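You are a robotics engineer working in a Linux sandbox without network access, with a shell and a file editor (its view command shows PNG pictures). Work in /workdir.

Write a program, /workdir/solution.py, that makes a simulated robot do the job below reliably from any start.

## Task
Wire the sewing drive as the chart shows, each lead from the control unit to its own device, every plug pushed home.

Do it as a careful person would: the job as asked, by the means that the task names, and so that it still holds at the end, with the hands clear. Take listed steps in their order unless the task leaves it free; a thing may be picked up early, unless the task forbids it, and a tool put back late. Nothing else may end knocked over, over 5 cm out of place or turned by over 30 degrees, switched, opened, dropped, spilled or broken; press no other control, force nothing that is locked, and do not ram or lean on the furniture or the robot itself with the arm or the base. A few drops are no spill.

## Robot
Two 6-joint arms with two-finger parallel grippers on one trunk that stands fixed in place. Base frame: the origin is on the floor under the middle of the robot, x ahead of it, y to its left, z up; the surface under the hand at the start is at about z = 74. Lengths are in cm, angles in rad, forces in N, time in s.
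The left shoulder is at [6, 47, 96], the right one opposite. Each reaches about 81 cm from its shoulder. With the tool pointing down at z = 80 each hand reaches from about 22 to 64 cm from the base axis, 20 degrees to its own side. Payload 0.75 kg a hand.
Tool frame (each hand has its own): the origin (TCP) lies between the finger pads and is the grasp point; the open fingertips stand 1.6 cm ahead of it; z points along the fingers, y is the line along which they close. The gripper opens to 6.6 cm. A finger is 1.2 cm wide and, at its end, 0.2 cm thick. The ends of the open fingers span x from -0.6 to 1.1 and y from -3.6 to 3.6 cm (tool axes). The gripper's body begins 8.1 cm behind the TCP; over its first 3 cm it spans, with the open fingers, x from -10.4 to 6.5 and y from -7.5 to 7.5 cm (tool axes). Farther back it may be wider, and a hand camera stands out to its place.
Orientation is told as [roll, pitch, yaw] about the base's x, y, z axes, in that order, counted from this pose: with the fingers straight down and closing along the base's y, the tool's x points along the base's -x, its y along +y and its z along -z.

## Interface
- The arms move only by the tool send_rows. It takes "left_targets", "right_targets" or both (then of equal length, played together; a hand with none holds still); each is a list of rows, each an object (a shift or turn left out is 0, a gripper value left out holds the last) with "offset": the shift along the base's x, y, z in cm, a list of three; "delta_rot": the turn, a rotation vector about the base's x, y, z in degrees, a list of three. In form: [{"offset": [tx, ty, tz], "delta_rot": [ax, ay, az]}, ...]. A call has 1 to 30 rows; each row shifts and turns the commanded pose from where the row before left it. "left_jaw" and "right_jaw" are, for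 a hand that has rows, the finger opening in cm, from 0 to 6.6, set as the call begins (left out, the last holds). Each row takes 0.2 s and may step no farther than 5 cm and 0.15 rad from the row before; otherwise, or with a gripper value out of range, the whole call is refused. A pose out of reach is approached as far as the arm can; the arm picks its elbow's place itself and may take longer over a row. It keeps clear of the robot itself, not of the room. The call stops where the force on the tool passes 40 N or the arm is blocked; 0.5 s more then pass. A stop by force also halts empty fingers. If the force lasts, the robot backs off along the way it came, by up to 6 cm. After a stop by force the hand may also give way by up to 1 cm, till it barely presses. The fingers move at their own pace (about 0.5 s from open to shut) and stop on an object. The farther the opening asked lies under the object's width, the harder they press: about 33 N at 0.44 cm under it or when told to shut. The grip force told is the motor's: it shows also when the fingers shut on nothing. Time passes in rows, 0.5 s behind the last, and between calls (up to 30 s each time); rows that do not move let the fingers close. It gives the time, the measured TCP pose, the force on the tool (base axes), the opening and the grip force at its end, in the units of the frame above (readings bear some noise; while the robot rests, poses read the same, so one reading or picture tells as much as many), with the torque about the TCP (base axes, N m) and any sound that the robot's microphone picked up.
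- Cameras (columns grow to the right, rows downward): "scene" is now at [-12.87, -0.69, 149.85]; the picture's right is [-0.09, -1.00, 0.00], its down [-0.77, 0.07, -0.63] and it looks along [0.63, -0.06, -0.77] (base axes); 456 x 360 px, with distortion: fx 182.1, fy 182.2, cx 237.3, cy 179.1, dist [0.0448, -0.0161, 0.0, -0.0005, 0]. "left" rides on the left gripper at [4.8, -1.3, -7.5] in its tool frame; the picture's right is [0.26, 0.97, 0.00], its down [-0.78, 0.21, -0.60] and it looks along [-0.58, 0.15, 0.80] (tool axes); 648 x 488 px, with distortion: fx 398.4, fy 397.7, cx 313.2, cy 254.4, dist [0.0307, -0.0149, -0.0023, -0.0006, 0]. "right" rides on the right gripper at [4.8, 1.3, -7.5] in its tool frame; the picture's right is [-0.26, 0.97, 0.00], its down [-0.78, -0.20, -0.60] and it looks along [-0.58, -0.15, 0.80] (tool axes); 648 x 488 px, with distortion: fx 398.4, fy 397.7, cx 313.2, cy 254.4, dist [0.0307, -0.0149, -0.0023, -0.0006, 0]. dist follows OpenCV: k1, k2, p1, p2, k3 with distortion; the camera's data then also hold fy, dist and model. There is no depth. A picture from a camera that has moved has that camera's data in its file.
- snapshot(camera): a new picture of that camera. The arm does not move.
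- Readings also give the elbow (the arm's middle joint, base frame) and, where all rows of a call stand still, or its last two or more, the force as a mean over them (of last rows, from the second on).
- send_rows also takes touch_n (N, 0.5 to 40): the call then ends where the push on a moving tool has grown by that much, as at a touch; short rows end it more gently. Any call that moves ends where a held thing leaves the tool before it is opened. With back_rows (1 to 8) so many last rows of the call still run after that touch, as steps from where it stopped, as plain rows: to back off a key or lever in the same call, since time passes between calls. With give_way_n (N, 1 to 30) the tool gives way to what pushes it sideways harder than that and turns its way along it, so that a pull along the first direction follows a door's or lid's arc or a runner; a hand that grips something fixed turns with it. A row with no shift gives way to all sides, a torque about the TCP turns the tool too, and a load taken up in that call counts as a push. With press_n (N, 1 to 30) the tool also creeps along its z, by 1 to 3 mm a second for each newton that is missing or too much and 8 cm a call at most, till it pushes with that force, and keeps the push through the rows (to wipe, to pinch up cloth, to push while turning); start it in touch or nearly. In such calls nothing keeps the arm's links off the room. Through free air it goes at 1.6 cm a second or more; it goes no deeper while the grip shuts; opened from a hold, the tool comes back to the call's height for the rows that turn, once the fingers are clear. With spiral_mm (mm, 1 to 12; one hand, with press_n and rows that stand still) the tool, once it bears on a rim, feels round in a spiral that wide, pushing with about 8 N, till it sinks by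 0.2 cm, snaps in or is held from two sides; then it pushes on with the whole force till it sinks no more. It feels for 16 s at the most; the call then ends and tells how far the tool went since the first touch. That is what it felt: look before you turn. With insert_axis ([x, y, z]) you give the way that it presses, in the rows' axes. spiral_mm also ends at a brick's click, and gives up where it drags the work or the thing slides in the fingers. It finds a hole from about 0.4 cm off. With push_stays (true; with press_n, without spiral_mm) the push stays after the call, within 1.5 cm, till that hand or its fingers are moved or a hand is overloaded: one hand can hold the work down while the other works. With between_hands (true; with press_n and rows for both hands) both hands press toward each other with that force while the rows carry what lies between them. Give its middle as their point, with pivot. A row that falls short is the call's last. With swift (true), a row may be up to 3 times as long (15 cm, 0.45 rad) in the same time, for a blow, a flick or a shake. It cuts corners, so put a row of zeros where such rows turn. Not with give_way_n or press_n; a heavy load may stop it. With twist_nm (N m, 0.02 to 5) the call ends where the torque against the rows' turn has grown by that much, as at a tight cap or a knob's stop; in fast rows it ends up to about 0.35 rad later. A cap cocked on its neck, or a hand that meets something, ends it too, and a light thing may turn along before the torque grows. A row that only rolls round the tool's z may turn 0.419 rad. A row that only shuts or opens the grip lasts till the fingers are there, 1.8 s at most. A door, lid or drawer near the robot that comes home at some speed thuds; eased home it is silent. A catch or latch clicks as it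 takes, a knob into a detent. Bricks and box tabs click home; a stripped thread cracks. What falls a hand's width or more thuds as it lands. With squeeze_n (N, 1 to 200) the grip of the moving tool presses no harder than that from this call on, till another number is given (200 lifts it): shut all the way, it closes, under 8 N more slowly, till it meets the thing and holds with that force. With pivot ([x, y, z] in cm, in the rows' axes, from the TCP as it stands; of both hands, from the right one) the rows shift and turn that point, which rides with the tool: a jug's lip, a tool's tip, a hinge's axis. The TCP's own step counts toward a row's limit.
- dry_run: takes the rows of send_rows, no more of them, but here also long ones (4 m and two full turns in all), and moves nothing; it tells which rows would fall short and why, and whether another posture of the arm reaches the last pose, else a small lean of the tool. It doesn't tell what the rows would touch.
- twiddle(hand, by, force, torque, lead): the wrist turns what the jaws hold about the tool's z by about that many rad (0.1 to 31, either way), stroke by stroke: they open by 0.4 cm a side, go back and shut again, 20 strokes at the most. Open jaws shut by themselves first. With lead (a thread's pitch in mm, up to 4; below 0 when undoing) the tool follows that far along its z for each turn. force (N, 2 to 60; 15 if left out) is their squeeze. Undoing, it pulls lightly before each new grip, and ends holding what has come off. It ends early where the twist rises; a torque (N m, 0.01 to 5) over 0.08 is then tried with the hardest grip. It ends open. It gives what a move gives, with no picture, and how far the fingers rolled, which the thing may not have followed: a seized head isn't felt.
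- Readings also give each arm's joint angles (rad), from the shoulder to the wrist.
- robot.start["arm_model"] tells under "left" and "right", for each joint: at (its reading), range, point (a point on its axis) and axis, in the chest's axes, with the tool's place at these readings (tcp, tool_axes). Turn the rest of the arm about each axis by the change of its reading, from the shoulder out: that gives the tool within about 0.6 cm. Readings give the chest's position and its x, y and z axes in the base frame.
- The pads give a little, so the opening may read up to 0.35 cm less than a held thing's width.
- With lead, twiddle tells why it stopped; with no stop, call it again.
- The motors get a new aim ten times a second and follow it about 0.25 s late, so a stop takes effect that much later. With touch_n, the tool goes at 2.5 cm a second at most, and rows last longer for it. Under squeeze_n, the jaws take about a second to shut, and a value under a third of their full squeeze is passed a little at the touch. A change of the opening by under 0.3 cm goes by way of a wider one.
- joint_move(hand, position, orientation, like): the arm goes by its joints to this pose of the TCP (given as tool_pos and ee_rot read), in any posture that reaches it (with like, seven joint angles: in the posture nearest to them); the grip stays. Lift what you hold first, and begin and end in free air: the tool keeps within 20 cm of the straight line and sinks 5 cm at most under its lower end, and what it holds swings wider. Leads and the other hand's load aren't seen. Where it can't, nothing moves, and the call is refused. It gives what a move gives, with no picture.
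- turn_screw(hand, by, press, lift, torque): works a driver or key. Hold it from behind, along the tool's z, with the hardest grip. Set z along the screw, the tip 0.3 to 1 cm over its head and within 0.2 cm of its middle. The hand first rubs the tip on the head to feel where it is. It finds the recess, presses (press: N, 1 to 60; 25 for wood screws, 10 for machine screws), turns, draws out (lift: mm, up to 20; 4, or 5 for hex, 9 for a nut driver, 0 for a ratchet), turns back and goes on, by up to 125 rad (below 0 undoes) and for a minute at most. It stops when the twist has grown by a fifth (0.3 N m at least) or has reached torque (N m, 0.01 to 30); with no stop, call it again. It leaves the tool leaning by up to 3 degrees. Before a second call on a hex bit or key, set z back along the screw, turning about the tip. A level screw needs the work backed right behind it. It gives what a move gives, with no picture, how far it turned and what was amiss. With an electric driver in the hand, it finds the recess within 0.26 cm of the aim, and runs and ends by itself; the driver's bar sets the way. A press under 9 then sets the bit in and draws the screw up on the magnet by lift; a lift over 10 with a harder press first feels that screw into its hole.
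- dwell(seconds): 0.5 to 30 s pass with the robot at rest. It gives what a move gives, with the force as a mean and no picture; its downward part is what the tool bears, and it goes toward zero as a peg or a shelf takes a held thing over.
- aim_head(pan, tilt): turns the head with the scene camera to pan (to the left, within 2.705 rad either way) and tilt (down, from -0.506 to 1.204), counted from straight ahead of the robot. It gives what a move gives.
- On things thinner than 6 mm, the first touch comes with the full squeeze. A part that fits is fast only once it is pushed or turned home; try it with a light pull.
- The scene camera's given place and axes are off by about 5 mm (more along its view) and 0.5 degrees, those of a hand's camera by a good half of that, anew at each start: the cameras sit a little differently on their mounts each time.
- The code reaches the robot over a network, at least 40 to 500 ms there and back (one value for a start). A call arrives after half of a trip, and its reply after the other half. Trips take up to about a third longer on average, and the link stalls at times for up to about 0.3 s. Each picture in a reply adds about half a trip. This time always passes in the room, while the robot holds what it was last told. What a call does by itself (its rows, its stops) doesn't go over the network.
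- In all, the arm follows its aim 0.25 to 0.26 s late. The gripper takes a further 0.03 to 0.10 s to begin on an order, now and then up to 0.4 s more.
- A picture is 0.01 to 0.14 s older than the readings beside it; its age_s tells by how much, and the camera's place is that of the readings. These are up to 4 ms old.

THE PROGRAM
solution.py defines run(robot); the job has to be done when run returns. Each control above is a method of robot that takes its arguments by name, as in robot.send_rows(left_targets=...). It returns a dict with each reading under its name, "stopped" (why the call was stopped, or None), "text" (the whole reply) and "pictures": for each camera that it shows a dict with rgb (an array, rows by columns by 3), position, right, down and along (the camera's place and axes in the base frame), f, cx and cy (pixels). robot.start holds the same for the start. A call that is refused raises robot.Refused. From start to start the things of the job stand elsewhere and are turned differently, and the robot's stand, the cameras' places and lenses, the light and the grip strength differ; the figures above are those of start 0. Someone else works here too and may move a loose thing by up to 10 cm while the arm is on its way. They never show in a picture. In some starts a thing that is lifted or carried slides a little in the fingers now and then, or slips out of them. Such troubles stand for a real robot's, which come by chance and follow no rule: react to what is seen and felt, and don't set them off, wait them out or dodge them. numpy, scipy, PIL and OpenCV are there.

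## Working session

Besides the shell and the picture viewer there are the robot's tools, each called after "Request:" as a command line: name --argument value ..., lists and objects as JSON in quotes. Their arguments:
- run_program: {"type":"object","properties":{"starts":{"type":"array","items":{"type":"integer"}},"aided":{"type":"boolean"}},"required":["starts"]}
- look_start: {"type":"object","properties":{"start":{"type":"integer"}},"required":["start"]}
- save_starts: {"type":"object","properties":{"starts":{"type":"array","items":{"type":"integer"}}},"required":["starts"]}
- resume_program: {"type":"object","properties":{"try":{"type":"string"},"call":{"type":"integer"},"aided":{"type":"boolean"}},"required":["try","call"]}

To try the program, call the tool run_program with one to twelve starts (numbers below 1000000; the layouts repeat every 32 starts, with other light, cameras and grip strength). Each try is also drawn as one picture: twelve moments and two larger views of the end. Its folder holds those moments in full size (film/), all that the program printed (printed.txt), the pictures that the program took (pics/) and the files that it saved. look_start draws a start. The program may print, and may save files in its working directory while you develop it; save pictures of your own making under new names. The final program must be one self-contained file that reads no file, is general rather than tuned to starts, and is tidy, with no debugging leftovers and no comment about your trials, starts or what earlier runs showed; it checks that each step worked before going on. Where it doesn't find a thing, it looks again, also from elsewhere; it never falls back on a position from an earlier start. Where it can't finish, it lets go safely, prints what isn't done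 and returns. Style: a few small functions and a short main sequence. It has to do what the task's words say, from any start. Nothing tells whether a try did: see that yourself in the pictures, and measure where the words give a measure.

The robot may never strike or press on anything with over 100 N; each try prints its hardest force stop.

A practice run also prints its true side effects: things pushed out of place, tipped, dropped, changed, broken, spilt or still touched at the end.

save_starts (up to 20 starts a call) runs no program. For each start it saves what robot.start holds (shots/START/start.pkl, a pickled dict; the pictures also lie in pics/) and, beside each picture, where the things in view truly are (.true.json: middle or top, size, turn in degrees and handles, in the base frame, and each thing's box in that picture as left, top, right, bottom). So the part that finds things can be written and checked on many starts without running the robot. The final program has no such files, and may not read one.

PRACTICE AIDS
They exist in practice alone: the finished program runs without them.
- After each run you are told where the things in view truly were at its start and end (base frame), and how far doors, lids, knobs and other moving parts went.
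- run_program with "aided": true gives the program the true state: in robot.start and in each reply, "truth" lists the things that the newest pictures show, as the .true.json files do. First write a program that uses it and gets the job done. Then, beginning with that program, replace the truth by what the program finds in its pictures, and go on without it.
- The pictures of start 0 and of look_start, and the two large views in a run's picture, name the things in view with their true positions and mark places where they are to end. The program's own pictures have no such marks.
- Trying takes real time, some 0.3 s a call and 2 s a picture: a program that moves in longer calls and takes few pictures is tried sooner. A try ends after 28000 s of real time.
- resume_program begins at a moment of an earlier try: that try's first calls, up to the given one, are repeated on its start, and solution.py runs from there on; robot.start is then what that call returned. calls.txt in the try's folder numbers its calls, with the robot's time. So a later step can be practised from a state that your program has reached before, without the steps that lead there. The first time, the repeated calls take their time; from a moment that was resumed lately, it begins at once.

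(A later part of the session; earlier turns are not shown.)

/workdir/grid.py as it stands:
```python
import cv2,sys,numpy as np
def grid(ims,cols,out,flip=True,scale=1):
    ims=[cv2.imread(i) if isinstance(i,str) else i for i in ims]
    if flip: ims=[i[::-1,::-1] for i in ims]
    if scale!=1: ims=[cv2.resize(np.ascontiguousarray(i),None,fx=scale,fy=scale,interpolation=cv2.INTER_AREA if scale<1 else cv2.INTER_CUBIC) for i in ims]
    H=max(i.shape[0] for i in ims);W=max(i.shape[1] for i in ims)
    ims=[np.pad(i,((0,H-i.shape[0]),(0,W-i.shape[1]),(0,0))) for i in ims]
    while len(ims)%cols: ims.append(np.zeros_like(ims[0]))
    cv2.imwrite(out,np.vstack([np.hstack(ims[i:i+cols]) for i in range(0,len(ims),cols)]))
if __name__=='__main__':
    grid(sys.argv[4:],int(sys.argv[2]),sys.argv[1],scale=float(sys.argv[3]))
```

```bash
cd /workdir; cat src/f_plan.py src/g_work.py
```

```text
# ---------------------------------------------------------------- choosing what to do

# A grasp pinches a plug that far along it; hold is the tool's pose in the plug's upright frame.
# A plain grasp serves for plugging in; crossed tells of a cable over the plug ahead of the fingers.
Grasp = namedtuple("Grasp", "cost arm plug along pitch posture hold opening plain crossed")
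Job = namedtuple("Job", "cost grasp socket spot")   # it ends in a socket or at a spot on the table
PITCHES = np.radians([-30, -15, 0, 10, 20, 28, 35, 40])
ALONGS = {-0.1: 0.0, -0.55: 0.3, 0.35: 0.3, -0.95: 1.0, 0.9: 1.5, -2.35: 3.0, 3.0: 3.0}   # with their costs
FINGER_GAP = 0.55
THIN = 0.35   # half the width of a plug's boot or tip
CABLE_LENGTH = 42.0
DETOUR = 7.0   # the cost of putting a plug down on the way
NO_LOAD = np.zeros((0, 3))


def clearance(tool, opening, leads, load=NO_LOAD):
    """The least distance of the hand and its load from what stands on the bench and from plugs that are home."""
    finger = FINGER_POINTS + opening / 2 * Y
    body = apply(tool, HAND)
    points = np.r_[body, apply(tool, np.r_[finger, finger * [1, -1, 1], load])]
    seated = [((-3.6, y - lead.shape.half_width, SOCKET_Z - 0.7), (0, y + lead.shape.half_width, SOCKET_Z + 0.7))
              for lead in leads.values() for y in lead.home]
    boxes = np.array(FIXTURES + seated, float)
    boxes = boxes[((boxes[:, 0] < points.max(0) + 2) & (boxes[:, 1] > points.min(0) - 2)).all(1)]
    near = points[points[:, 0] > -6, None]
    outside = np.maximum(np.maximum(boxes[:, 0] - near, near - boxes[:, 1]), 0)
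    return min(np.sqrt((outside ** 2).sum(-1).min(initial=4.0)), body[:, 2].min() - 1.2, points[:, 2].min() + 0.4)


def pinch(along, pitch, backward, axis_height):
    """The tool's pose in a level plug's frame, its fingers reaching down past the plug's axis."""
    height = 0.17 + 1.65 * np.cos(pitch) + 0.62 * abs(np.sin(pitch)) - axis_height
    return pose(along * X) @ tool_pose((height * np.tan(pitch) * (1 if backward else -1), 0, height), np.pi * backward, pitch)


def standing(plug, shape):
    """A lying plug's half width and the height of its axis."""
    return (shape.half_height, shape.half_width) if on_its_side(plug, shape) else (shape.half_width, shape.half_height)


def ways_to_grasp(arm, plug, table, failed):
    """Grasps on the body, boot or tip; next to the drive also ones with the hand leaning away from it."""
    shape = table.leads[plug.colour].shape
    half, height = standing(plug.pose, shape)
    frame, (cables, others) = upright(plug.pose), table.crowd(plug)
    tried = [g for g in failed if g.plug.colour == plug.colour and apart(g.plug.pose, plug.pose) < 2.5]
    leans = np.sign(frame[0, 1]) * np.array([0, 0.22, 0.44] if frame[0, 3] > -7 else [0])
    for along, lean in product([a for a in ALONGS if a < BODY_END + shape.tip - 1], leans):
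        inner = half if abs(along) < BODY_END else THIN
        reach = height - (inner + FINGER_GAP + 0.1) * abs(np.sin(lean))
        beside = (inner + 0.15, inner + FINGER_GAP + 0.5)
        crossed = covered(cables, frame, (along, BODY_END + shape.tip + 0.5), (0, half + 0.5)) > 0.4
        cost = ALONGS[along] + 6 * covered(cables, frame, (along - 0.85, along + 0.85), beside) + 2 * crossed
        cost += 6 * ramp(plug.score, 0.7, 0.45) + 6 * abs(lean)
        for pitch, backward in product(PITCHES, (False, True)) if reach > 0.3 else ():
            hold = pose(axes=turn(lean * X)) @ pinch(along, pitch, backward, reach)
            room, overhang = arm.room(frame @ hold), 2.2 * np.sin(pitch) * (1 if backward else -1)
            if room > 0.02 and (along > -BODY_END or overhang < 0.1):
                extra = 12 * covered(others, frame, (along - 0.8 + min(overhang, 0), along + 0.8 + max(overhang, 0)), beside)
                extra += 4 * ramp(room, 0.3, 0) + 1.5 * abs(pitch - 0.4)
                extra += sum(1 + 2 * (g.along == along) + (g.pitch == pitch) + (g.arm is arm) for g in tried)
                plain = not (backward or lean or on_its_side(plug.pose, shape)) and pitch >= 0 and -1 < along < 0.5
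                yield Grasp(cost + extra, arm, plug, along, pitch, (arm.name, pitch, backward, lean),
                            hold, 2 * (inner + FINGER_GAP), plain, crossed)


def way_into(arm, lead, y, hold, leads, margin):
    """The cost of seating a plug that is held like this, and the plug's pose at home; None if it can't be done."""
    ways = []
    for roll in np.radians([0, -12, 12, -22, 22, -32, 32] if lead.shape.round else [0]):
        tool = home_pose(y, roll) @ hold
        room = arm.room(np.array([shifted(tool, by) for by in ((0, 0, 0), (-lead.shape.tip - 4.5, 0, 0), (-3, 0, 4))])).min()
        if room > margin - 0.1:
            ways.append((4 * ramp(room, 0.45, 0) + abs(roll), roll))
    for cost, roll in sorted(ways):
        tool = home_pose(y, roll) @ hold
        if min(clearance(shifted(tool, up * Z), 2 * lead.shape.half_width + 0.6, leads) for up in (0, 3)) > 0.1 + margin:
            return cost, home_pose(y, roll)
    return None


def way_down(arm, spot, hold, sideways, leads):
    """The tool's pose for letting a plug go at a spot, or None; one on its side is let go leaning, to fall flat."""
    frames = [pose(1.2 * Z, turn(lean * X)) for lean in (0.8, -0.8)] if sideways else [pose(0.3 * Z)]
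    tools = [spot @ frame @ hold for frame in frames]
    return max([T for T in tools if arm.room(T) > 0.03 and clearance(T, 3, leads) > 0.35], key=arm.room, default=None)


def burial(lead, other, plug):
    """The harm in finishing a lead while another's plug lies within its loop.

    The plug may get covered, and lifting it links the two leads, which is the worse the less slack they have.
    """
    a, b = lead.circuit, other.circuit
    half, middle = abs(a.unit_y - a.device.y) / 2, (a.unit_y + a.device.y) / 2
    depth = np.sqrt(2 * (CABLE_LENGTH / np.pi) ** 2 - half ** 2)
    within = ramp(np.hypot(min(plug.pose[0, 3] + 4, 0) / depth, (plug.pose[1, 3] - middle) / (half + 1)), 1.3, 0.9)
    slack = 2 * CABLE_LENGTH - 2 * half - abs(b.unit_y - b.device.y)
    return within * (3 + 9 * (a.device.y * b.device.y < 0) * ramp(2 * abs(a.unit_y - b.unit_y) / slack, 0.4, 1))


class Planner:
    """Finds the cheapest next job: a plug straight into a socket, or else to a better spot on the table."""

    def __init__(self, arms, table):
        self.arms, self.table, self.leads = arms, table, table.leads
        self.failed, self.entries = [], {}
        self.in_hand = None   # the lead whose plug was last moved to a better spot

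    def next_job(self, plugs):
        self.entries = {}
        delay, closing = self.order_costs()
        best, choices = Job(np.inf, None, None, None), []
        for plug in sorted(plugs, key=lambda p: delay[p.colour]):
            if delay[plug.colour] < best.cost:
                grasps = [g._replace(cost=g.cost + delay[plug.colour])
                          for arm in self.arms for g in ways_to_grasp(arm, plug, self.table, self.failed)]
                choices.append(sorted(grasps, key=lambda g: g.cost))
                best = self.direct_job(choices[-1], closing[plug.colour], best)
        for grasps in choices:
            best = self.staging_job(grasps, best)
        return best if best.grasp else None

    def order_costs(self):
        """For each lead, the cost of taking it next, and the further cost of finishing it now."""
        leads = [lead for lead in self.leads.values() if lead.empty_sockets()]
        harm = {(a, b): sum(burial(a, b, plug) for plug in self.table.loose(b)) for a, b in permutations(leads, 2)}
        orders = {order: sum(harm[pair] for pair in combinations(order, 2)) for order in permutations(leads)}
        delay = {a.colour: min(cost for order, cost in orders.items() if order[0] is a)
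                 + 3 * (not a.home) + 4 * (a is not self.in_hand) for a in leads}
        return delay, {a.colour: 0.5 * len(a.home) * sum(harm[a, b] for b in leads if b is not a) for a in leads}

    def fits(self, grasp):
        return clearance(upright(grasp.plug.pose) @ grasp.hold, grasp.opening, self.leads) > (0.35 if grasp.plain else 0.2)

    def entry_cost(self, arm, plug, y, along, pitch):
        lead, key = self.leads[plug.colour], (arm.name, y, along, pitch)
        if key not in self.entries:
            way = way_into(arm, lead, y, pinch(along, pitch, False, lead.shape.half_height), self.leads, 0.15)
            self.entries[key] = way[0] if way else np.inf
        return self.entries[key] + 0.3 * self.dragging(home_pose(y), plug)

    def other_end(self, plug):
        """Where the cable of this plug comes from, if that is known."""
        lead = self.leads[plug.colour]
        ends = [p.pose for p in self.table.loose(lead) if p is not plug] + [shifted(home_pose(y), -5 * X) for y in lead.home]
        return (ends + [plug.pose @ pose(-15 * X)])[0][:3, 3]

    def dragging(self, places, plug):
        """How far the lead's other end would be pulled along with this plug at these places."""
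        return np.maximum(np.linalg.norm(places[..., :3, 3] - self.other_end(plug), axis=-1) - CABLE_LENGTH + 5, 0)

    def direct_job(self, grasps, closing, best):
        for g in grasps:
            for y in self.leads[g.plug.colour].empty_sockets() if g.plain and g.cost + closing < best.cost else ():
                cost = g.cost + closing + self.entry_cost(g.arm, g.plug, y, g.along, g.pitch)
                if cost < best.cost and self.fits(g):
                    best = Job(cost, g, y, None)
        return best

    def spots_for(self, plug):
        """Level poses on the table, and what each costs as a stop on this plug's way to a socket."""
        lead, middle = self.leads[plug.colour], self.arms[0].base()[1, 3]
        headings = np.array([pose(axes=turn(yaw * Z)) for yaw in np.arange(12) * np.pi / 6])
        spots = np.array([pose((x, middle + y, lead.shape.half_height)) @ headings
                          for x, y in product(np.arange(-21, -8, 1.5), np.arange(-24, 24.1, 2))])
        onward = np.full(spots.shape[:2], 20.0)
        for arm, y, pitch in product(self.arms, lead.empty_sockets(), PITCHES[2:]):
            room = arm.room(spots @ pinch(-0.1, pitch, False, lead.shape.half_height))
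            cost = self.entry_cost(arm, plug, y, -0.1, pitch) + 4 * ramp(room, 0.35, 0.05) + 1.5 * abs(pitch - 0.4)
            onward = np.minimum(onward, np.where(room > 0.05, cost, 20))
        cost = 0.6 * onward + 0.2 * np.roll(onward, 1, axis=1) + 0.2 * np.roll(onward, -1, axis=1)
        crowd = cv2.dilate(np.maximum(*self.table.crowd(plug)), np.ones((3, 3), np.uint8))
        cost += covered(crowd, spots, (-2.2, 2 + lead.shape.tip), (0.2, 1), 0.4) + covered(crowd, spots, (-1.8, 1.8), (1, 2.6), 0.4)
        cost += (1 + 3 * len(lead.home)) * self.dragging(spots, plug)
        cost += np.maximum(TABLE_EDGE_X + 6 - spots[..., 0, 3] - (BODY_END + lead.shape.tip) * spots[..., 0, 0], 0)
        cost += 0.03 * np.linalg.norm(spots[..., :3, 3] - plug.pose[:3, 3], axis=-1)
        cost += 1.5 * (1 - (spots[..., :3, 0] * unit(spots[..., :3, 3] - self.other_end(plug))).sum(-1))
        return spots.reshape(-1, 4, 4), cost.ravel()

    def staging_job(self, grasps, best):
        postures = {}
        for g in grasps:
            if g.cost + DETOUR < best.cost and g.posture not in postures and self.fits(g):
                postures[g.posture] = g
        if postures:
            shape = self.leads[grasps[0].plug.colour].shape
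            spots, spot_costs = self.spots_for(grasps[0].plug)
        for g in postures.values():
            costs = g.cost + DETOUR + spot_costs + 30 * ramp(g.arm.room(spots @ g.hold), 0.15, 0.03)
            for k in np.argsort(costs)[:60]:
                if costs[k] < best.cost and way_down(g.arm, spots[k], g.hold, on_its_side(g.plug.pose, shape), self.leads) is not None:
                    best = Job(costs[k], g, None, spots[k])
        return best


# ---------------------------------------------------------------- getting about and looking

# Poses for first looks at the drive, for the left arm: x, y, z and yaw, pitch, roll in degrees.
FIRST_LOOKS = [(-23, 12, 17, -28, 8, 0), (-25, 10, 21, -15, 20, 0), (-13, 13, 9, -25, 20, 0),
               (-16, 17, 14, 40, 10, 10), (-10, 30, 9, 0, 5, -10), (-16, 38, 16, -55, 0, 0)]
CARRY_HEIGHT = 8.0


class Workplace:
    def __init__(self, robot):
        self.arms = [Arm(robot, name) for name in ("left", "right")]
        self.leads, self.parked = {}, set()
        self.table = Table(self.leads)
        self.planner = Planner(self.arms, self.table)
        self.chart_votes = np.zeros((len(CIRCUITS), len(COLOURS)))
        self.ajar = None   # a plug that sticks in its socket but is not home

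    def travel(self, arm, goal, opening=None, load=NO_LOAD):
        """Takes the hand to goal, with the other hand out of the way."""
        for other in self.arms:
            if other is not arm:
                self.park(other)
        self.parked.discard(arm)
        self.route(arm, goal, opening, load)

    def route(self, arm, goal, opening=None, load=NO_LOAD):
        """Goes up, across and down, by the first route that is clear."""
        start, routes, stride = arm.tool(), [], 2.5 if len(load) else 4.0
        width = arm.opening if opening is None else opening
        floor = min(0.8, *[clearance(T, width, self.leads, load) for T in (start, goal)]) - 0.15
        for back, height in product((0, 5, 10), (CARRY_HEIGHT, CARRY_HEIGHT + 3, CARRY_HEIGHT + 8)):
            up, over = [shifted(T, max(0, height - T[2, 3]) * Z) for T in (start, goal)]
            away, back_in = [shifted(T, -min(back, max(0, T[0, 3] + 22)) * X) for T in (up, over)]
            path = line(start, up, 2) + line(up, away, stride) + arm.swing(away, back_in, stride)
            path += line(back_in, over, stride) + line(over, goal, 1.5)
            path = [T for T, before in zip(path, [start] + path) if np.abs(gap(T, before)).max() > 1e-3] or [goal]
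            worst = min(min(clearance(T, width, self.leads, load) for T in path) - floor, 3 * (arm.room(np.array(path)).min() + 0.1))
            routes.append((worst, path))
            if worst > 0:
                break
        note('      route', len(routes), max(r[0] for r in routes)) if len(routes) > 8 else None
        arm.follow(max(routes, key=lambda r: r[0])[1], opening=opening)

    def park(self, arm):
        if arm not in self.parked:
            self.route(arm, tool_pose((-22, arm.base()[1, 3] + 44 * arm.side, 22)))
            self.parked.add(arm)

    def get_bearings(self, arm):
        """Calibrates an arm on the drive and the chart, and reads the chart on the way."""
        for x, y, z, yaw, pitch, roll in FIRST_LOOKS * 2:
            if len(arm.sightings) >= len(FIRST_LOOKS):
                return
            goal = tool_pose((x, y * arm.side, z), *np.radians([yaw * arm.side, pitch, roll * arm.side]))
            if not arm.sightings:
< truncated lines 252-273 >
...c]: Lead(COLOURS[c], CIRCUITS[r]) for r, c in zip(rows, columns)})

    def look_down(self, place, height=18.0, yaw=0.0, rather=None):
        """A picture of a place from as steeply above as an arm can get; None if neither gets there."""
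        def awkwardness(option):
            arm, pitch, aside = option
            return pitch + 0.04 * aside + 0.3 * (arm is not (rather or self.arms[int(place[1] < arm.base()[1, 3])]))

        for arm, pitch, aside in sorted(product(self.arms, np.radians([-22, -12, 0, 12]), (0, 4, 8, 14)), key=awkwardness):
            goal = tool_pose((0, 0, height), yaw, pitch)
            camera = goal @ arm.mount()
            ray = camera[:3, 2] - 0.12 * camera[:3, 1]
            goal = shifted(goal, np.r_[place[:2], 0] - camera[:3, 3] + ray * camera[2, 3] / ray[2] + aside * arm.side * Y)
            if arm.room(goal) > 0.03 and clearance(goal, OPEN, self.leads) > 1:
                self.travel(arm, goal, OPEN)
                return arm.look()
        return None

    def look_at_table(self, place, height=18.0, yaw=0.0, rather=None):
        view = self.look_down(place, height, yaw, rather)
        if view:
            self.table.update(view)

    def search(self, leads, near):
        """Looks over the table, from near outward and then from closer, till these leads' plugs are accounted for."""
        middle = self.arms[0].base()[1, 3]
        high = [((-13, middle + y), 21, 0) for y in (-44, -27, -9, 9, 27, 44)]
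        low = [((x, y), 13, yaw) for y in np.arange(-48, 49, 12) for x, yaw in ((-6, 0), (-20, 0.6 * np.sign(y)))]
        for stations in (high, low):
            for place, height, yaw in sorted(stations, key=lambda s: np.linalg.norm(np.subtract(s[0], near[:2]))):
                missing = [lead for lead in leads if len(self.table.loose(lead)) < len(lead.empty_sockets())]
                if any(stations is high or self.table.shows_cable(lead, place) for lead in missing):
                    self.look_at_table(place, height, yaw)

    def choose_job(self):
        """The next job, for a plug and a spot that have been seen since anything was last moved."""
        if self.ajar:
            plug, self.ajar = self.ajar, None
            return self.planner.next_job([plug])
        job, searched = None, False
        for _ in range(10):
            job = self.planner.next_job(self.table.plugs)
            if job is None:
                if searched:
                    break
                self.table.plugs, searched = [], True
                self.search(self.leads.values(), self.arms[0].tool()[:3, 3])
            elif not self.table.is_fresh(job.grasp.plug):
                plug = job.grasp.plug
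                self.look_at_table(plug.pose[:3, 3], rather=job.grasp.arm)
                self.table.forget(plug)
                self.search([self.leads[plug.colour]], plug.pose[:3, 3])
            elif job.spot is not None and covered(self.table.seen, job.spot, (-2, 2), (0, 2)) < 8 and not searched:
                self.look_at_table(job.spot[:3, 3], rather=job.grasp.arm)
            else:
                break
        return job

    def inspect(self, lead, y, view, snapped=True):
        """Notes whether a socket's plug is home, part of the way in or missing; in doubt it looks again."""
        home, shape, found = home_pose(y), lead.shape, None
        for yaw in (None, 0.0, 0.5 * np.sign(y + 0.1)):
            view = view if yaw is None else self.look_down((-3, y), 14, yaw)
            if view and view.project(apply(home, shape.body))[1].mean() > 0.5:
                seen = fit_plug(view, lead.colour, shape, home, (1.0, 0.08, 0.08, 0.3 if shape.round else 0.05, 0.05, 0.05),
                                [(-out, 0, 0, 0, 0, 0) for out in np.arange(0, shape.tip, 0.6)])
                note('home fit', lead.colour, y, seen.score, gap(seen.pose, home) * [1, 1, 1, 57, 57, 57])
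                if seen.score > 0.4 and np.linalg.norm(gap(seen.pose, home)[1:3]) < 0.5:
                    found = seen
                    if snapped and seen.pose[0, 3] > home[0, 3] - 0.3:
                        lead.home.add(y)
                        return view
        lead.home.discard(y)
        self.ajar = found
        return view

    def all_still_home(self):
        view = None
        for y, lead in sorted((y, lead) for lead in self.leads.values() for y in lead.home):
            view = self.inspect(lead, y, view)
            if self.undone():
                return False
        return True

    def undone(self):
        return [f"the {lead.colour} lead is not in the {lead.place_name(y)}"
                for lead in self.leads.values() for y in lead.empty_sockets()]


# ---------------------------------------------------------------- handling a plug

SLIDES = [(x, 0, z, 0, pitch, 0) for x, z, pitch in
          [(0.6, 0, 0), (-0.6, 0, 0), (0, -0.5, 0), (0, 0.5, 0), (0, 0, 0.3), (0, 0, -0.3), (-1.2, 0, 0), (1.2, 0, 0)]]
# Shifts along y and z with which a socket is tried.
AIMS = [(0, 0), (0, 0), (0, 0.17), (0, -0.17), (0.17, 0), (-0.17, 0)]


class Errand:
    """One job under way. hold is the tool's pose in the frame of the plug between the fingers."""

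    def __init__(self, place, job):
        self.place, self.job, self.arm = place, job, job.grasp.arm
        self.lead = place.leads[job.grasp.plug.colour]
        self.colour, self.shape = self.lead.colour, self.lead.shape
        self.hold = job.grasp.hold
        self.sideways = on_its_side(job.grasp.plug.pose, self.shape)
        self.refuge = None   # a spot where the plug can be laid down again
        self.left_in_socket = self.job.grasp.plug.pose[2, 3] > SOCKET_Z - 0.7

    def plug(self):
        return self.arm.tool() @ inverse(self.hold)

    def in_socket(self):
        tip = apply(self.plug(), (BODY_END + self.shape.tip) * X)
        return tip[0] > -0.4 and abs(tip[2] - SOCKET_Z) < 1

    def pick_up(self):
        arm, plug, shape = self.arm, self.job.grasp.plug, self.shape
        self.place.travel(arm, shifted(upright(plug.pose) @ self.hold, 2.8 * Z), self.job.grasp.opening)
        seen = fit_plug(arm.look(), self.colour, shape, plug.pose, (0.4, 0.4, 0.12, 0.08, 0.05, 0.15),
                        [(0,) * 6, (0.6, 0, 0, 0, 0, 0), (-0.6, 0, 0, 0, 0, 0)])
        note('hover fit', seen.score, gap(seen.pose, plug.pose) * [1, 1, 1, 57, 57, 57], truth_gap(seen))
        if seen.score < 0.35:
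            raise Trouble(f"the {self.colour} plug is no longer where it was seen")
        frame = upright(seen.pose)
        frame[2, 3] = max(standing(plug.pose, shape)[1], frame[2, 3] - 0.15)
        goal = frame @ self.hold
        arm.go(shifted(goal, 1.3 * Z))
        arm.glide(shifted(goal, 1.3 * Z), goal, 0.45)
        note('down', gap(arm.tool(), goal) * [1, 1, 1, 57, 57, 57])
        arm.grip(0)
        note('width', arm.opening)
        on_body = abs(self.job.grasp.along) < BODY_END
        if not any(-0.4 < arm.opening - 2 * size < 0.15 for size in ((shape.half_width, shape.half_height) if on_body else (THIN,))):
            raise Trouble(f"the fingers did not close on the {self.colour} plug alone")
        if on_body and not shape.round:
            self.sideways = arm.opening < shape.half_width + shape.half_height
        reached = inverse(frame) @ arm.tool()
        self.hold = nudged(reached, -gap(reached, self.hold) * [0, 1, 0, 1, 0, 1])

    def draw_out(self):
        """Slides the plug back out of a socket, or from under a cable that crosses it."""
        arm, stuck = self.arm, self.in_socket()
        length = BODY_END + self.shape.tip - self.job.grasp.along + 2.5
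        for distance in (length, length - 2) if stuck or self.job.grasp.crossed else ():
            goal = shifted(arm.tool(), 0.4 * (not stuck) * Z - distance * self.plug()[:3, 0])
            if arm.room(goal) > -0.02 and clearance(goal, arm.opening, self.place.leads) > 0.2:
                arm.go(goal, 0.8)
                break
        self.refuge = upright(self.plug())
        self.refuge[:3, 3] = np.clip(self.refuge[0, 3], -22, -7), self.refuge[1, 3], self.shape.half_height

    def check_hold(self):
        """Sees how the plug sits between the fingers now."""
        view, expected = self.arm.look(), self.plug()
        seen = fit_plug(view, self.colour, self.shape, expected, (0.15, 0.06, 0.1, 0.02, 0.05, 0.02))
        if seen.score < 0.7 or apart(seen.pose, expected) > 0.25:
            slid = fit_plug(view, self.colour, self.shape, expected, (0.8, 0.06, 0.6, 0.02, 0.3, 0.02), [(0,) * 6] + SLIDES)
            seen = slid if slid.score > seen.score + 0.05 else seen
        note('hold fit', view.located, seen.score, gap(inverse(expected) @ seen.pose, np.eye(4)) * [1, 1, 1, 57, 57, 57], truth_gap(seen), self.arm.opening)
        if seen.score < 0.3:
            raise Trouble(f"the {self.colour} plug is not seen between the fingers")
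        self.hold = inverse(seen.pose) @ self.arm.tool()

    def carry(self, tool):
        self.place.travel(self.arm, tool, load=apply(inverse(self.hold), np.concatenate(whole(self.shape))))
        if not self.arm.holds():
            raise Trouble(f"the {self.colour} plug has slipped out of the fingers")

    def let_go(self):
        """Opens just enough, then draws the fingers away along themselves and upward."""
        arm, opening = self.arm, min(OPEN, max(self.arm.opening, 1.3) + 1.0)
        self.left_in_socket = self.in_socket() or (self.left_in_socket and self.refuge is None)
        for _ in range(3):
            arm.grip(opening)
            if arm.opening > opening - 0.25:
                break
        tool = arm.tool()
        arm.go(shifted(tool, 1.5 * Z - 3 * tool[:3, 2]), 1.0)

    def put_down(self, spot):
        hold = self.job.grasp.hold
        ways = [way_down(self.arm, spot, hold, sideways, self.place.leads) for sideways in (self.sideways, False)]
        goal = next((tool for tool in ways if tool is not None), shifted(spot @ hold, 0.5 * Z))
        self.carry(shifted(goal, 1.5 * Z))
        self.arm.go(goal, 0.8)
        self.let_go()

    def entry(self):
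        way = way_into(self.arm, self.lead, self.job.socket, self.hold, self.place.leads, 0.0)
        if way is None:
            raise Trouble(f"the {self.colour} plug sits too awkwardly in the fingers")
        return way[1]

    def seat(self):
        """Brings the plug to its socket and pushes it home."""
        def before(distance):
            return shifted(home, -(self.shape.tip + distance) * X) @ self.hold

        arm, home = self.arm, self.entry()
        arm.snapped = False
        self.carry(shifted(before(4.5), 3 * Z))
        self.check_hold()
        for dy, dz in AIMS:
            home = shifted(self.entry(), (0, dy, dz))
            arm.go(before(4.2))
            arm.go(before(2.2), 0.7)
            self.check_hold()
            arm.follow([before(1.7)], learning=0.7)
            arm.glide(before(1.7), before(0.2), 0.3)
            note('at rim', gap(arm.tool(), before(0.2)) * [1, 1, 1, 57, 57, 57], 'room', arm.room(arm.tool()), arm.force)
            if self.push_home(home):
                return self.let_go()
            arm.go(before(1.5), 0.7)
        raise Trouble(f"the {self.colour} plug does not go into the {self.lead.place_name(self.job.socket)}")

    def push_home(self, home):
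        """Pushes in, harder only while the plug rests and the way that the socket guides it; true once it has snapped in."""
        def to_go():
            return home[0, 3] - self.plug()[0, 3]

        aim, force, stopped = home, 1.0, None
        while not (self.arm.snapped or stopped) and force < (8 if to_go() > self.shape.tip - 0.2 else 20):
            left, stride = to_go(), 0.55 if force < 3 else 0.35 if force < 8 else 0.2
            if left < self.shape.tip - 0.5:
                aim = nudged(aim, 0.5 * gap(self.plug(), aim) * [0, 1, 1, 1, 1, 1])
            stopped = self.arm.push(shifted(aim, -max(left - stride, -0.1) * X) @ self.hold, force)
            note('  push', force, gap(self.plug(), home) * [1, 1, 1, 57, 57, 57], self.arm.force, stopped, self.arm.snapped)
            force += 3 * (left - to_go() < 0.4 * stride or to_go() < -0.1)
        self.arm.relax()
        return self.arm.snapped

    def give_up(self):
        """Lays down what the hand may still hold, and lifts the hand away."""
        self.arm.relax()
        if self.arm.holds() and self.refuge is not None and not self.in_socket():
            try:
                return self.put_down(self.refuge)
            except Trouble as trouble:
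                print(trouble)
        self.let_go()


# ---------------------------------------------------------------- the job

def carry_out(place, job):
    errand, table, plug = Errand(place, job), place.table, job.grasp.plug
    note('JOB', errand.arm.name, plug.colour, 'cost %.1f grasp %.1f' % (job.cost, job.grasp.cost), job.grasp.along, 'pitch %d' % np.degrees(job.grasp.pitch), 'back' * job.grasp.posture[2], 'lean %.1f' % job.grasp.posture[3], 'crossed' * int(job.grasp.crossed), 'side' * int(errand.sideways), 'from', brief(plug.pose), 'to', job.socket if job.spot is None else brief(job.spot))
    place.planner.in_hand = None if job.spot is None else errand.lead
    table.forget(plug)
    table.disturb()
    try:
        errand.pick_up()
        errand.draw_out()
        if job.spot is None and not errand.sideways:
            errand.seat()
        else:
            errand.put_down(errand.refuge if job.spot is None else job.spot)
    except Trouble as trouble:
        print(trouble)
        note('TROUBLE', trouble)
        place.planner.failed.append(job.grasp)
        errand.give_up()
    hand = errand.arm.tool()[:3, 3]
    if errand.refuge is not None:
        table.cables[plug.colour][:] = False
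    if job.socket is not None and errand.left_in_socket:
        place.inspect(errand.lead, job.socket, errand.arm.look(), errand.arm.snapped)
    note('HOME', plug.colour, job.socket) if job.socket in errand.lead.home else None
    if job.socket not in errand.lead.home and not place.ajar:
        place.look_at_table(hand)
        place.search([errand.lead], hand)


def wire_all(place):
    for _ in range(40):
        try:
            if not place.undone() and place.all_still_home():
                return
            job = place.choose_job()
            if job is None:
                return
            carry_out(place, job)
        except Trouble as trouble:
            print(trouble)
            note('TROUBLE outside', trouble)


def run(robot):
    cv2.setNumThreads(1)
    place = Workplace(robot)
    try:
        for arm in place.arms:
            place.get_bearings(arm)
        place.assign_leads()
        place.search(place.leads.values(), place.arms[1].tool()[:3, 3])
        wire_all(place)
        for arm in place.arms:
            place.park(arm)
    except Trouble as trouble:
        print(trouble)
    print("\n".join(place.undone()) or ("all plugs are home" if place.leads else "nothing is wired"))
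```

```bash
cd /workdir; sed -n 45,85p src/g_work.py; cat devtools.py devrun.py; cat ev.sh rng.sh ed.py
```

```text
        if arm not in self.parked:
            self.route(arm, tool_pose((-22, arm.base()[1, 3] + 44 * arm.side, 22)))
            self.parked.add(arm)

    def get_bearings(self, arm):
        """Calibrates an arm on the drive and the chart, and reads the chart on the way."""
        for x, y, z, yaw, pitch, roll in FIRST_LOOKS * 2:
            if len(arm.sightings) >= len(FIRST_LOOKS):
                return
            goal = tool_pose((x, y * arm.side, z), *np.radians([yaw * arm.side, pitch, roll * arm.side]))
            if not arm.sightings:
                goal[:3, 3] = min(x, -22), goal[1, 3], max(z, 17)
            while arm.room(goal) < 0.1 and abs(goal[1, 3]) < 45:
                goal = shifted(goal, (-0.5, 2 * arm.side, 0))
            self.travel(arm, goal)
            view = arm.look()
            if view.located and view.shares:
                self.read_chart(view)
        if len(arm.sightings) < 3:
            raise Trouble(f"the {arm.name} camera does not find the drive")

    def read_chart(self, view):
        points = apply(CHART, [[(0, u + du, v + dv) for u, du, dv in product(CHART_PLUGS, (-0.6, 0, 0.6), (-0.3, 0.3))]
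                               for v in CHART_ROWS])
        pixels, shown = view.project(points)
        self.chart_votes += np.array([(view.sample(view.shares[c], pixels) * shown).sum(1) for c in COLOURS]).T

    def assign_leads(self):
        rows, columns = linear_sum_assignment(-self.chart_votes)
        note('chart', self.chart_votes[rows, columns], [COLOURS[c] for c in columns])
        if (self.chart_votes[rows, columns] > 3).sum() < len(CIRCUITS) - 1:
            raise Trouble("the chart cannot be read")
        self.leads.update({COLOURS[c]: Lead(COLOURS[c], CIRCUITS[r]) for r, c in zip(rows, columns)})

    def look_down(self, place, height=18.0, yaw=0.0, rather=None):
        """A picture of a place from as steeply above as an arm can get; None if neither gets there."""
        def awkwardness(option):
            arm, pitch, aside = option
            return pitch + 0.04 * aside + 0.3 * (arm is not (rather or self.arms[int(place[1] < arm.base()[1, 3])]))

        for arm, pitch, aside in sorted(product(self.arms, np.radians([-22, -12, 0, 12]), (0, 4, 8, 14)), key=awkwardness):
import sys,pickle,numpy as np,cv2,time
np.set_printoptions(precision=2,suppress=True,linewidth=220)
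def load_lib(parts='abcdefgh'):
    import glob,types
    m=types.ModuleType('lib');sys.modules['lib']=m
    src=''.join(open(f).read() for f in sorted(glob.glob('/workdir/src/*.py')) if f.split('/')[-1][0] in parts)
    import os
    if not os.path.exists('/tmp/lib_all.py') or open('/tmp/lib_all.py').read()!=src: open('/tmp/lib_all.py','w').write(src)
    exec(compile(src,'/tmp/lib_all.py','exec'),m.__dict__);return m
class Spy:
    """records calls and the newest truth"""
    def __init__(s,robot,n=0): s.r=robot;s.start=robot.start;s.Refused=robot.Refused;s.n=n;s.truth=robot.start.get('truth');s.pic=None
    def __getattr__(s,k):
        if k.startswith('__'): raise AttributeError(k)
        def f(**a):
            s.n+=1;r=getattr(s.r,k)(**a)
            if r.get('truth'): s.truth=r['truth']
            if r.get('pictures'): s.pic=list(r['pictures'].values())[0]
            return r
        return f
    def __reduce__(s): return (int,(s.n,))
_out=None
def log(*a):
    global _out
    if _out is None: _out=open('out.txt','w')
    print(*a,file=_out,flush=True)
def true_plugs(truth,o,name):
    out=[]
    for t in truth or []:
        if t['name']==name+' plug': out.append((np.array(t['centre'])-o,np.radians(t['yaw']+90),t['tilt']))
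    return out
shots=[]
def install(L,robot):
    import atexit
    def look(a,tag='',name=None):
        c0=a.camera_model(a.q)[0];v=a.look()
        log(robot.n,a.name,'LOOK',tag,v.located,'room %.2f'%a.room(a.tool()),'jump',L.gap(v.camera,c0)*[1,1,1,57,57,57],[ (t['centre'],t['yaw'],t['tilt']) for t in robot.truth or [] if t['name']==str(name)+' plug'])
        shots.append(dict(name=a.name,pic=robot.pic,camera=v.camera,mount=a.mount(),tool=a.tool(),opening=a.opening,truth=robot.truth,tag=tag,q=a.q))
        pickle.dump(shots,open('shots.pkl','wb'));return v
    def st(a,goal,tag=''):
        log(robot.n,tag,'t',a.reply['t'],'miss',L.gap(a.tool(),goal)*[1,1,1,57,57,57],'lead',L.gap(a.command,a.forward(a.q))[:3],'F',a.force,'w',a.opening,a.reply['stopped'],[l for l in a.reply['text'].split('\n') if not l.startswith(('left','right','chest','t:'))])
    return look,st
"""dev wrapper: logging, shots, checkpoints"""
from devtools import *
import devtools,os,traceback,gzip
ORIG={0:(48,-7),1:(48,3),2:(53,3),4:(53,8)}
def make(robot,n=0):
    L=load_lib();robot=Spy(robot,n);t0=time.time();st={'o':None,'arm':None}
    L.note=lambda *a: log(robot.n,*[('%.2f'%x if isinstance(x,(float,np.floating)) else x) for x in a])
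    L.brief=lambda T:'(%.1f %.1f %.1f yaw %d)'%(*T[:3,3],np.degrees(np.arctan2(T[1,0],T[0,0])))
    def origin():
        for t in robot.truth or []:
            if t['name']=='wiring chart': st['o']=(np.array(t['centre']),np.radians(t['yaw']+90))
        if st['o'] is None: return None
        c,y=st['o'];return L.pose(c*[1,1,0]+74*L.Z,L.turn(y*L.Z))@L.pose((-17.4,4.5,0))
    def truth_gap(p):
        B=origin()
        if B is None: return ''
        tip={'yellow':3,'green':3,'white':.95,'red':.9,'blue':1.3}[p.colour]
        c=[L.inverse(B)@L.pose(t['centre'],L.turn(np.radians(t['yaw']+90)*L.Z)@L.turn(np.radians(t['tilt']-90)*L.Y))@L.pose(((1-tip)/2,0,0)) for t in robot.truth if t['name']==p.colour+' plug']
        if not c: return 'no truth'
        T=min(c,key=lambda T:L.apart(T,p.pose));D=L.inverse(T)@p.pose
        return 'vs truth %s pitch %.1f yaw %.1f'%(D[:3,3],-np.degrees(D[2,0]),np.degrees(D[1,0]))
    L.truth_gap=truth_gap
    look=L.Arm.look;os.makedirs('shots',exist_ok=True)
    def look2(a,*k,**kw):
        c0=a.camera_model(a.q)[0];v=look(a,*k,**kw);origin()
        log(robot.n,'   look',a.name,v.located,L.brief(a.tool()),'jump',(L.gap(v.camera,c0)*[1,1,1,57,57,57]),'rt %d'%(time.time()-t0))
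        pickle.dump(dict(n=robot.n,name=a.name,pic={**robot.pic,'rgb':cv2.imencode('.png',robot.pic['rgb'])[1]},camera=v.camera,mount=a.mount(),tool=a.tool(),opening=a.opening,truth=robot.truth,q=a.q,wood=a.wood,bench=origin()),open('shots/%04d.pkl'%robot.n,'wb'))
        return v
    L.Arm.look=look2
    choose=L.Workplace.choose_job
    def choose2(p):
        pickle.dump(p,gzip.open('ck_%d.pkl'%robot.n,'wb',1));log(robot.n,'CHECKPOINT cpu %d'%time.process_time())
        j=choose(p);log(robot.n,'   plugs',[(q.colour[0],L.brief(q.pose),round(float(q.score),2)) for q in p.table.plugs]);return j
    L.Workplace.choose_job=choose2
    return L,robot
def run(robot):
    L,robot=make(robot)
    try: L.run(robot)
    except Exception: log(traceback.format_exc());raise
def resume(robot,run_,n):
    L,robot=make(robot,n)
    p=pickle.load(gzip.open('/workdir/runs/%s/ck_%d.pkl'%(run_,n),'rb'))
    for a in p.arms: a.robot=robot
    return L,robot,p
#!/bin/bash
grep -E "JOB|TROUBLE|HOME|route|Trace|Error" runs/$1*/out.txt | cut -c1-${2:-170}
#!/bin/bash
awk -v a=$2 -v b=$3 '$1>=a && $1<=b' runs/$1*/out.txt | cut -c1-${4:-170}
def sub(f,a,b):
    f='/workdir/src/'+f if '/' not in f else f
    s=open(f).read();assert s.count(a)==1,(f,a,s.count(a));open(f,'w').write(s.replace(a,b))
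```

```bash
cd /workdir; cat pushes.py replay.py shots.py seg.py; cat solution.py | head -80; ls; ls runs | tail -40
```

```text
import re,sys,glob,numpy as np
np.set_printoptions(precision=2,suppress=True,linewidth=200)
rows=[]
for f in sorted(sum([glob.glob(f'/workdir/runs/{a}*/out.txt') for a in sys.argv[2:]],[])):
    job=None;cur=None
    for l in open(f):
        v=[np.array(x.split(),float) for x in re.findall(r'\[([-0-9. e+]+)\]',l)]
        if ' JOB ' in l: w=l.split();job=(w[2],w[3],w[-1],w[w.index('pitch')+1])
        elif 'at rim' in l: cur=dict(run=f.split('/')[-2],n=l.split()[0],job=job,room=l.split('room')[1].split()[0],base=v[1],p=[]);rows.append(cur)
        elif '  push' in l: cur['p'].append((float(l.split()[2]),v[0],v[1],'stopped' in l,l.strip().endswith('True')))
for r in sorted(rows,key=lambda r:(r['job'][1],r['job'][2],r['job'][0])):
    if not re.match(sys.argv[1],r['job'][1]) or not r['p']: continue
    p=r['p'];k=max(range(len(p)),key=lambda i:np.linalg.norm(p[i][2]))
    print(r['run'],'%4s'%r['n'],'%5s %6s %6s p%2s'%r['job'],'room',r['room'],'base',r['base'].round(),'max',p[k][2].round(),'n',len(p),'f',p[-1][0],'end',p[-1][1],'STOP'*p[-1][3],'snap'*p[-1][4])
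"""replays a run's looks through a fresh calibration"""
from shots import *
import gzip,copy
L=load_lib()
class Fake:
    def snapshot(s,camera): return {'pictures':{camera:s.pic}}
def fresh_arms(d):
    ck=sorted(glob.glob(d+'ck_*.pkl'),key=lambda f:int(f.split('_')[-1][:-4]))[0]
    p=pickle.load(gzip.open(ck,'rb'));r=Fake()
    for a in p.arms: a.robot=r;a.errors,a.spread,a.sightings,a.wood=np.zeros(18),np.diag(L.ERROR_SIZES**2),[],None
    return {a.name:a for a in p.arms},r
def replay(run,hi):
    d=folder(run);arms,r=fresh_arms(d)
    for n in numbers(d,'0-%d'%hi):
        s=shot(d,n);a=arms[s['name']];r.pic=s['pic'];a.opening=s['opening'];v=a.look()
        yield n,s,a,v
if __name__=='__main__':
    fits=[];fe=L.fit_edges
    def fe2(*k):
        r=fe(*k);fits.append(r[2]);return r
    L.fit_edges=fe2
    for run in sys.argv[2:]:
        G=[];loc=[]
        for n,s,a,v in replay(run,int(sys.argv[1])):
            g=L.gap(a.tool(),s['tool'])*[1,1,1,57,57,57]
            if len(a.sightings)<=2 and n<20: print('  ',n,a.name,v.located,g,sorted([(int(f.sum()),round(float(f.mean()),2)) for f in fits])[::-1][:4])
            elif n>26: G.append(g);loc.append(v.located)
            fits.clear()
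        if G: G=np.array(G);print(run,'located %d/%d'%(sum(loc),len(loc)),'mean',G.mean(0),'sd',G.std(0),'max',abs(G).max(0))
"""shots.py run 'sel' cols scale : sel = list of call numbers or lo-hi"""
from devtools import *
from grid import grid
import glob,os
def folder(r): return sorted(glob.glob('/workdir/runs/*/'),key=os.path.getmtime)[-1] if r=='.' else glob.glob('/workdir/runs/'+r+'*/')[0]
def shot(d,n):
    s=pickle.load(open(d+'shots/%04d.pkl'%n,'rb'));s['pic']['rgb']=cv2.imdecode(s['pic']['rgb'],1);return s
def numbers(d,sel):
    al=[int(os.path.basename(f)[:4]) for f in sorted(glob.glob(d+'shots/*.pkl'))];out=[]
    for p in sel.split(','):
        lo,hi=(p.split('-')*2)[:2];out+=[n for n in al if int(lo)<=n<=int(hi)]
    return out
if __name__=='__main__':
    d=folder(sys.argv[1]);ims=[]
    for n in numbers(d,sys.argv[2]):
        s=shot(d,n);im=s['pic']['rgb'][::-1,::-1,::-1].copy();cv2.putText(im,'%d %s'%(n,s['name'][0]),(5,35),0,1.2,(255,255,0),2);ims.append(im)
    grid(ims,int(sys.argv[3]),'/workdir/v/a.png',flip=False,scale=float(sys.argv[4]))
"""seg.py run sel cols scale: picture beside its colour segmentation"""
from shots import *
L=load_lib()
COL={'yellow':(0,255,255),'red':(0,0,255),'green':(0,255,0),'blue':(255,0,0),'white':(255,255,255)}
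def view_of(s):
    v=L.View(s['pic'],s['camera'],s['mount'],s['opening']);w=L.wood_colour(v)
    v.wood=s['wood'] if w is None else w
    v.shares=L.colour_shares(v.rgb,v.wood);return v
if __name__=='__main__':
    d=folder(sys.argv[1]);ims=[]
    for n in numbers(d,sys.argv[2]):
        s=shot(d,n);v=view_of(s);im=s['pic']['rgb'][::-1,::-1,::-1].copy();cv2.putText(im,'%d %s'%(n,s['name'][0]),(5,35),0,1.2,(255,255,0),2);ims.append(im)
        m=sum(v.shares[c][...,None]*np.array(COL[c]) for c in COL)+60*v.hidden[...,None];ims.append(np.clip(m,0,255).astype(np.uint8)[::-1,::-1].copy());print(n,v.wood)
    grid(ims,int(sys.argv[3]),'/workdir/v/a.png',flip=False,scale=float(sys.argv[4]))
import os
os.environ['OPENBLAS_NUM_THREADS']='1'
import sys; sys.path.insert(0,'/workdir')
from devrun import *
def run(robot):
    L,robot=make(robot);p=L.Workplace(robot)
    for a in p.arms: p.get_bearings(a)
    p.assign_leads();p.search(p.leads.values(),p.arms[1].tool()[:3,3])
    colour='yellow' if 'start3' in os.getcwd() else 'green'
    L.DETOUR=30
    rec=[];send=L.Arm.send
    def send2(a,c,opening=None):
        r=send(a,c,opening);T,pts,ax=a.forward(a.q,True)
        J=np.c_[np.cross(ax,T[:3,3]-pts),ax];tau=J@np.r_[a.force,100*np.array(a.reply[a.name+'_moment'])]
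        rec.append((robot.n,a.backward(a.command)-a.q,tau,a.q.copy(),a.force.copy(),r,a.lead.copy()));pickle.dump(rec,open('rec.pkl','wb'));return r
    L.Arm.send=send2
    def drive(s,home,sign,stride,f0):
        a=s.arm;force=f0;base=None;a.snapped=False
        for k in range(28):
            P=s.plug();left=home[0,3]-P[0,3]
            if a.snapped and sign>0 or (sign<0 and left>2.0): break
            stopped=a.push(L.shifted(a.tool(),sign*stride*L.X),sign*force)
            moved=sign*(s.plug()[0,3]-P[0,3])
            L.note('  drive',force,L.gap(s.plug(),home)*[1,1,1,57,57,57],a.force,stopped,a.snapped)
            if stopped: force-=4
            elif moved<0.08: force+=2
        a.relax()
    def push_home(s,home):
        a=s.arm
        for k in range(3): a.push(L.shifted(home,(-2.5+0.55*k)*L.X)@s.hold,1);L.note('  in',L.gap(s.plug(),home)*[1,1,1,57,57,57],a.force)
        lead,way=a.lead.copy(),a.way.copy()
        for stride in (0.0,0.1,0.2):
            log('STRIDE',stride);a.lead,a.way=lead.copy(),way.copy()
            drive(s,home,1,stride,8);a.look();log([t['centre'] for t in robot.truth if t['name']==colour+' plug'])
            log('PULL');a.lead,a.way=lead-way*L.DEAD_BANDS,-way
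            drive(s,home,-1,0.1,8);s.check_hold()
        raise SystemExit
    L.Errand.push_home=push_home
    try: L.carry_out(p,p.planner.next_job(p.table.loose(p.leads[colour])))
    except SystemExit: pass
__pycache__
dev.py
devrun.py
devtools.py
e1.py
ed.py
ev.sh
fit0.pkl
fit1.pkl
fit2.pkl
fit4.pkl
grid.py
homefits.pkl
kin.py
mont.py
mos.py
pics
plot.py
pushes.py
replay.py
rng.sh
runs
seg.py
sfm.py
sfm0.pkl
sfm0r.pkl
shots
shots.py
solution.py
src
src_v1
src_v2
start0
t1.py
t10.py
t11.py
t12.py
t13.py
t14.py
t15.py
t16.py
t17.py
t18.py
t19.py
t2.py
t3.py
t4.py
t5.py
t6.py
t7.py
t8.py
t9.py
trk.py
v
002_start1
003_start0
004_start0
004_start1
004_start2
004_start4
005_start1
006_start2
007_start2
008_start2
009_start2
010_start2
011_start2
012_start2
013_start2
014_start0
014_start1
014_start2
014_start3
015_start0
015_start1
015_start3
015_start4
015_start5
015_start6
015_start7
015_start8
016_start4
017_start5
018_start3
018_start5
018_start8
```

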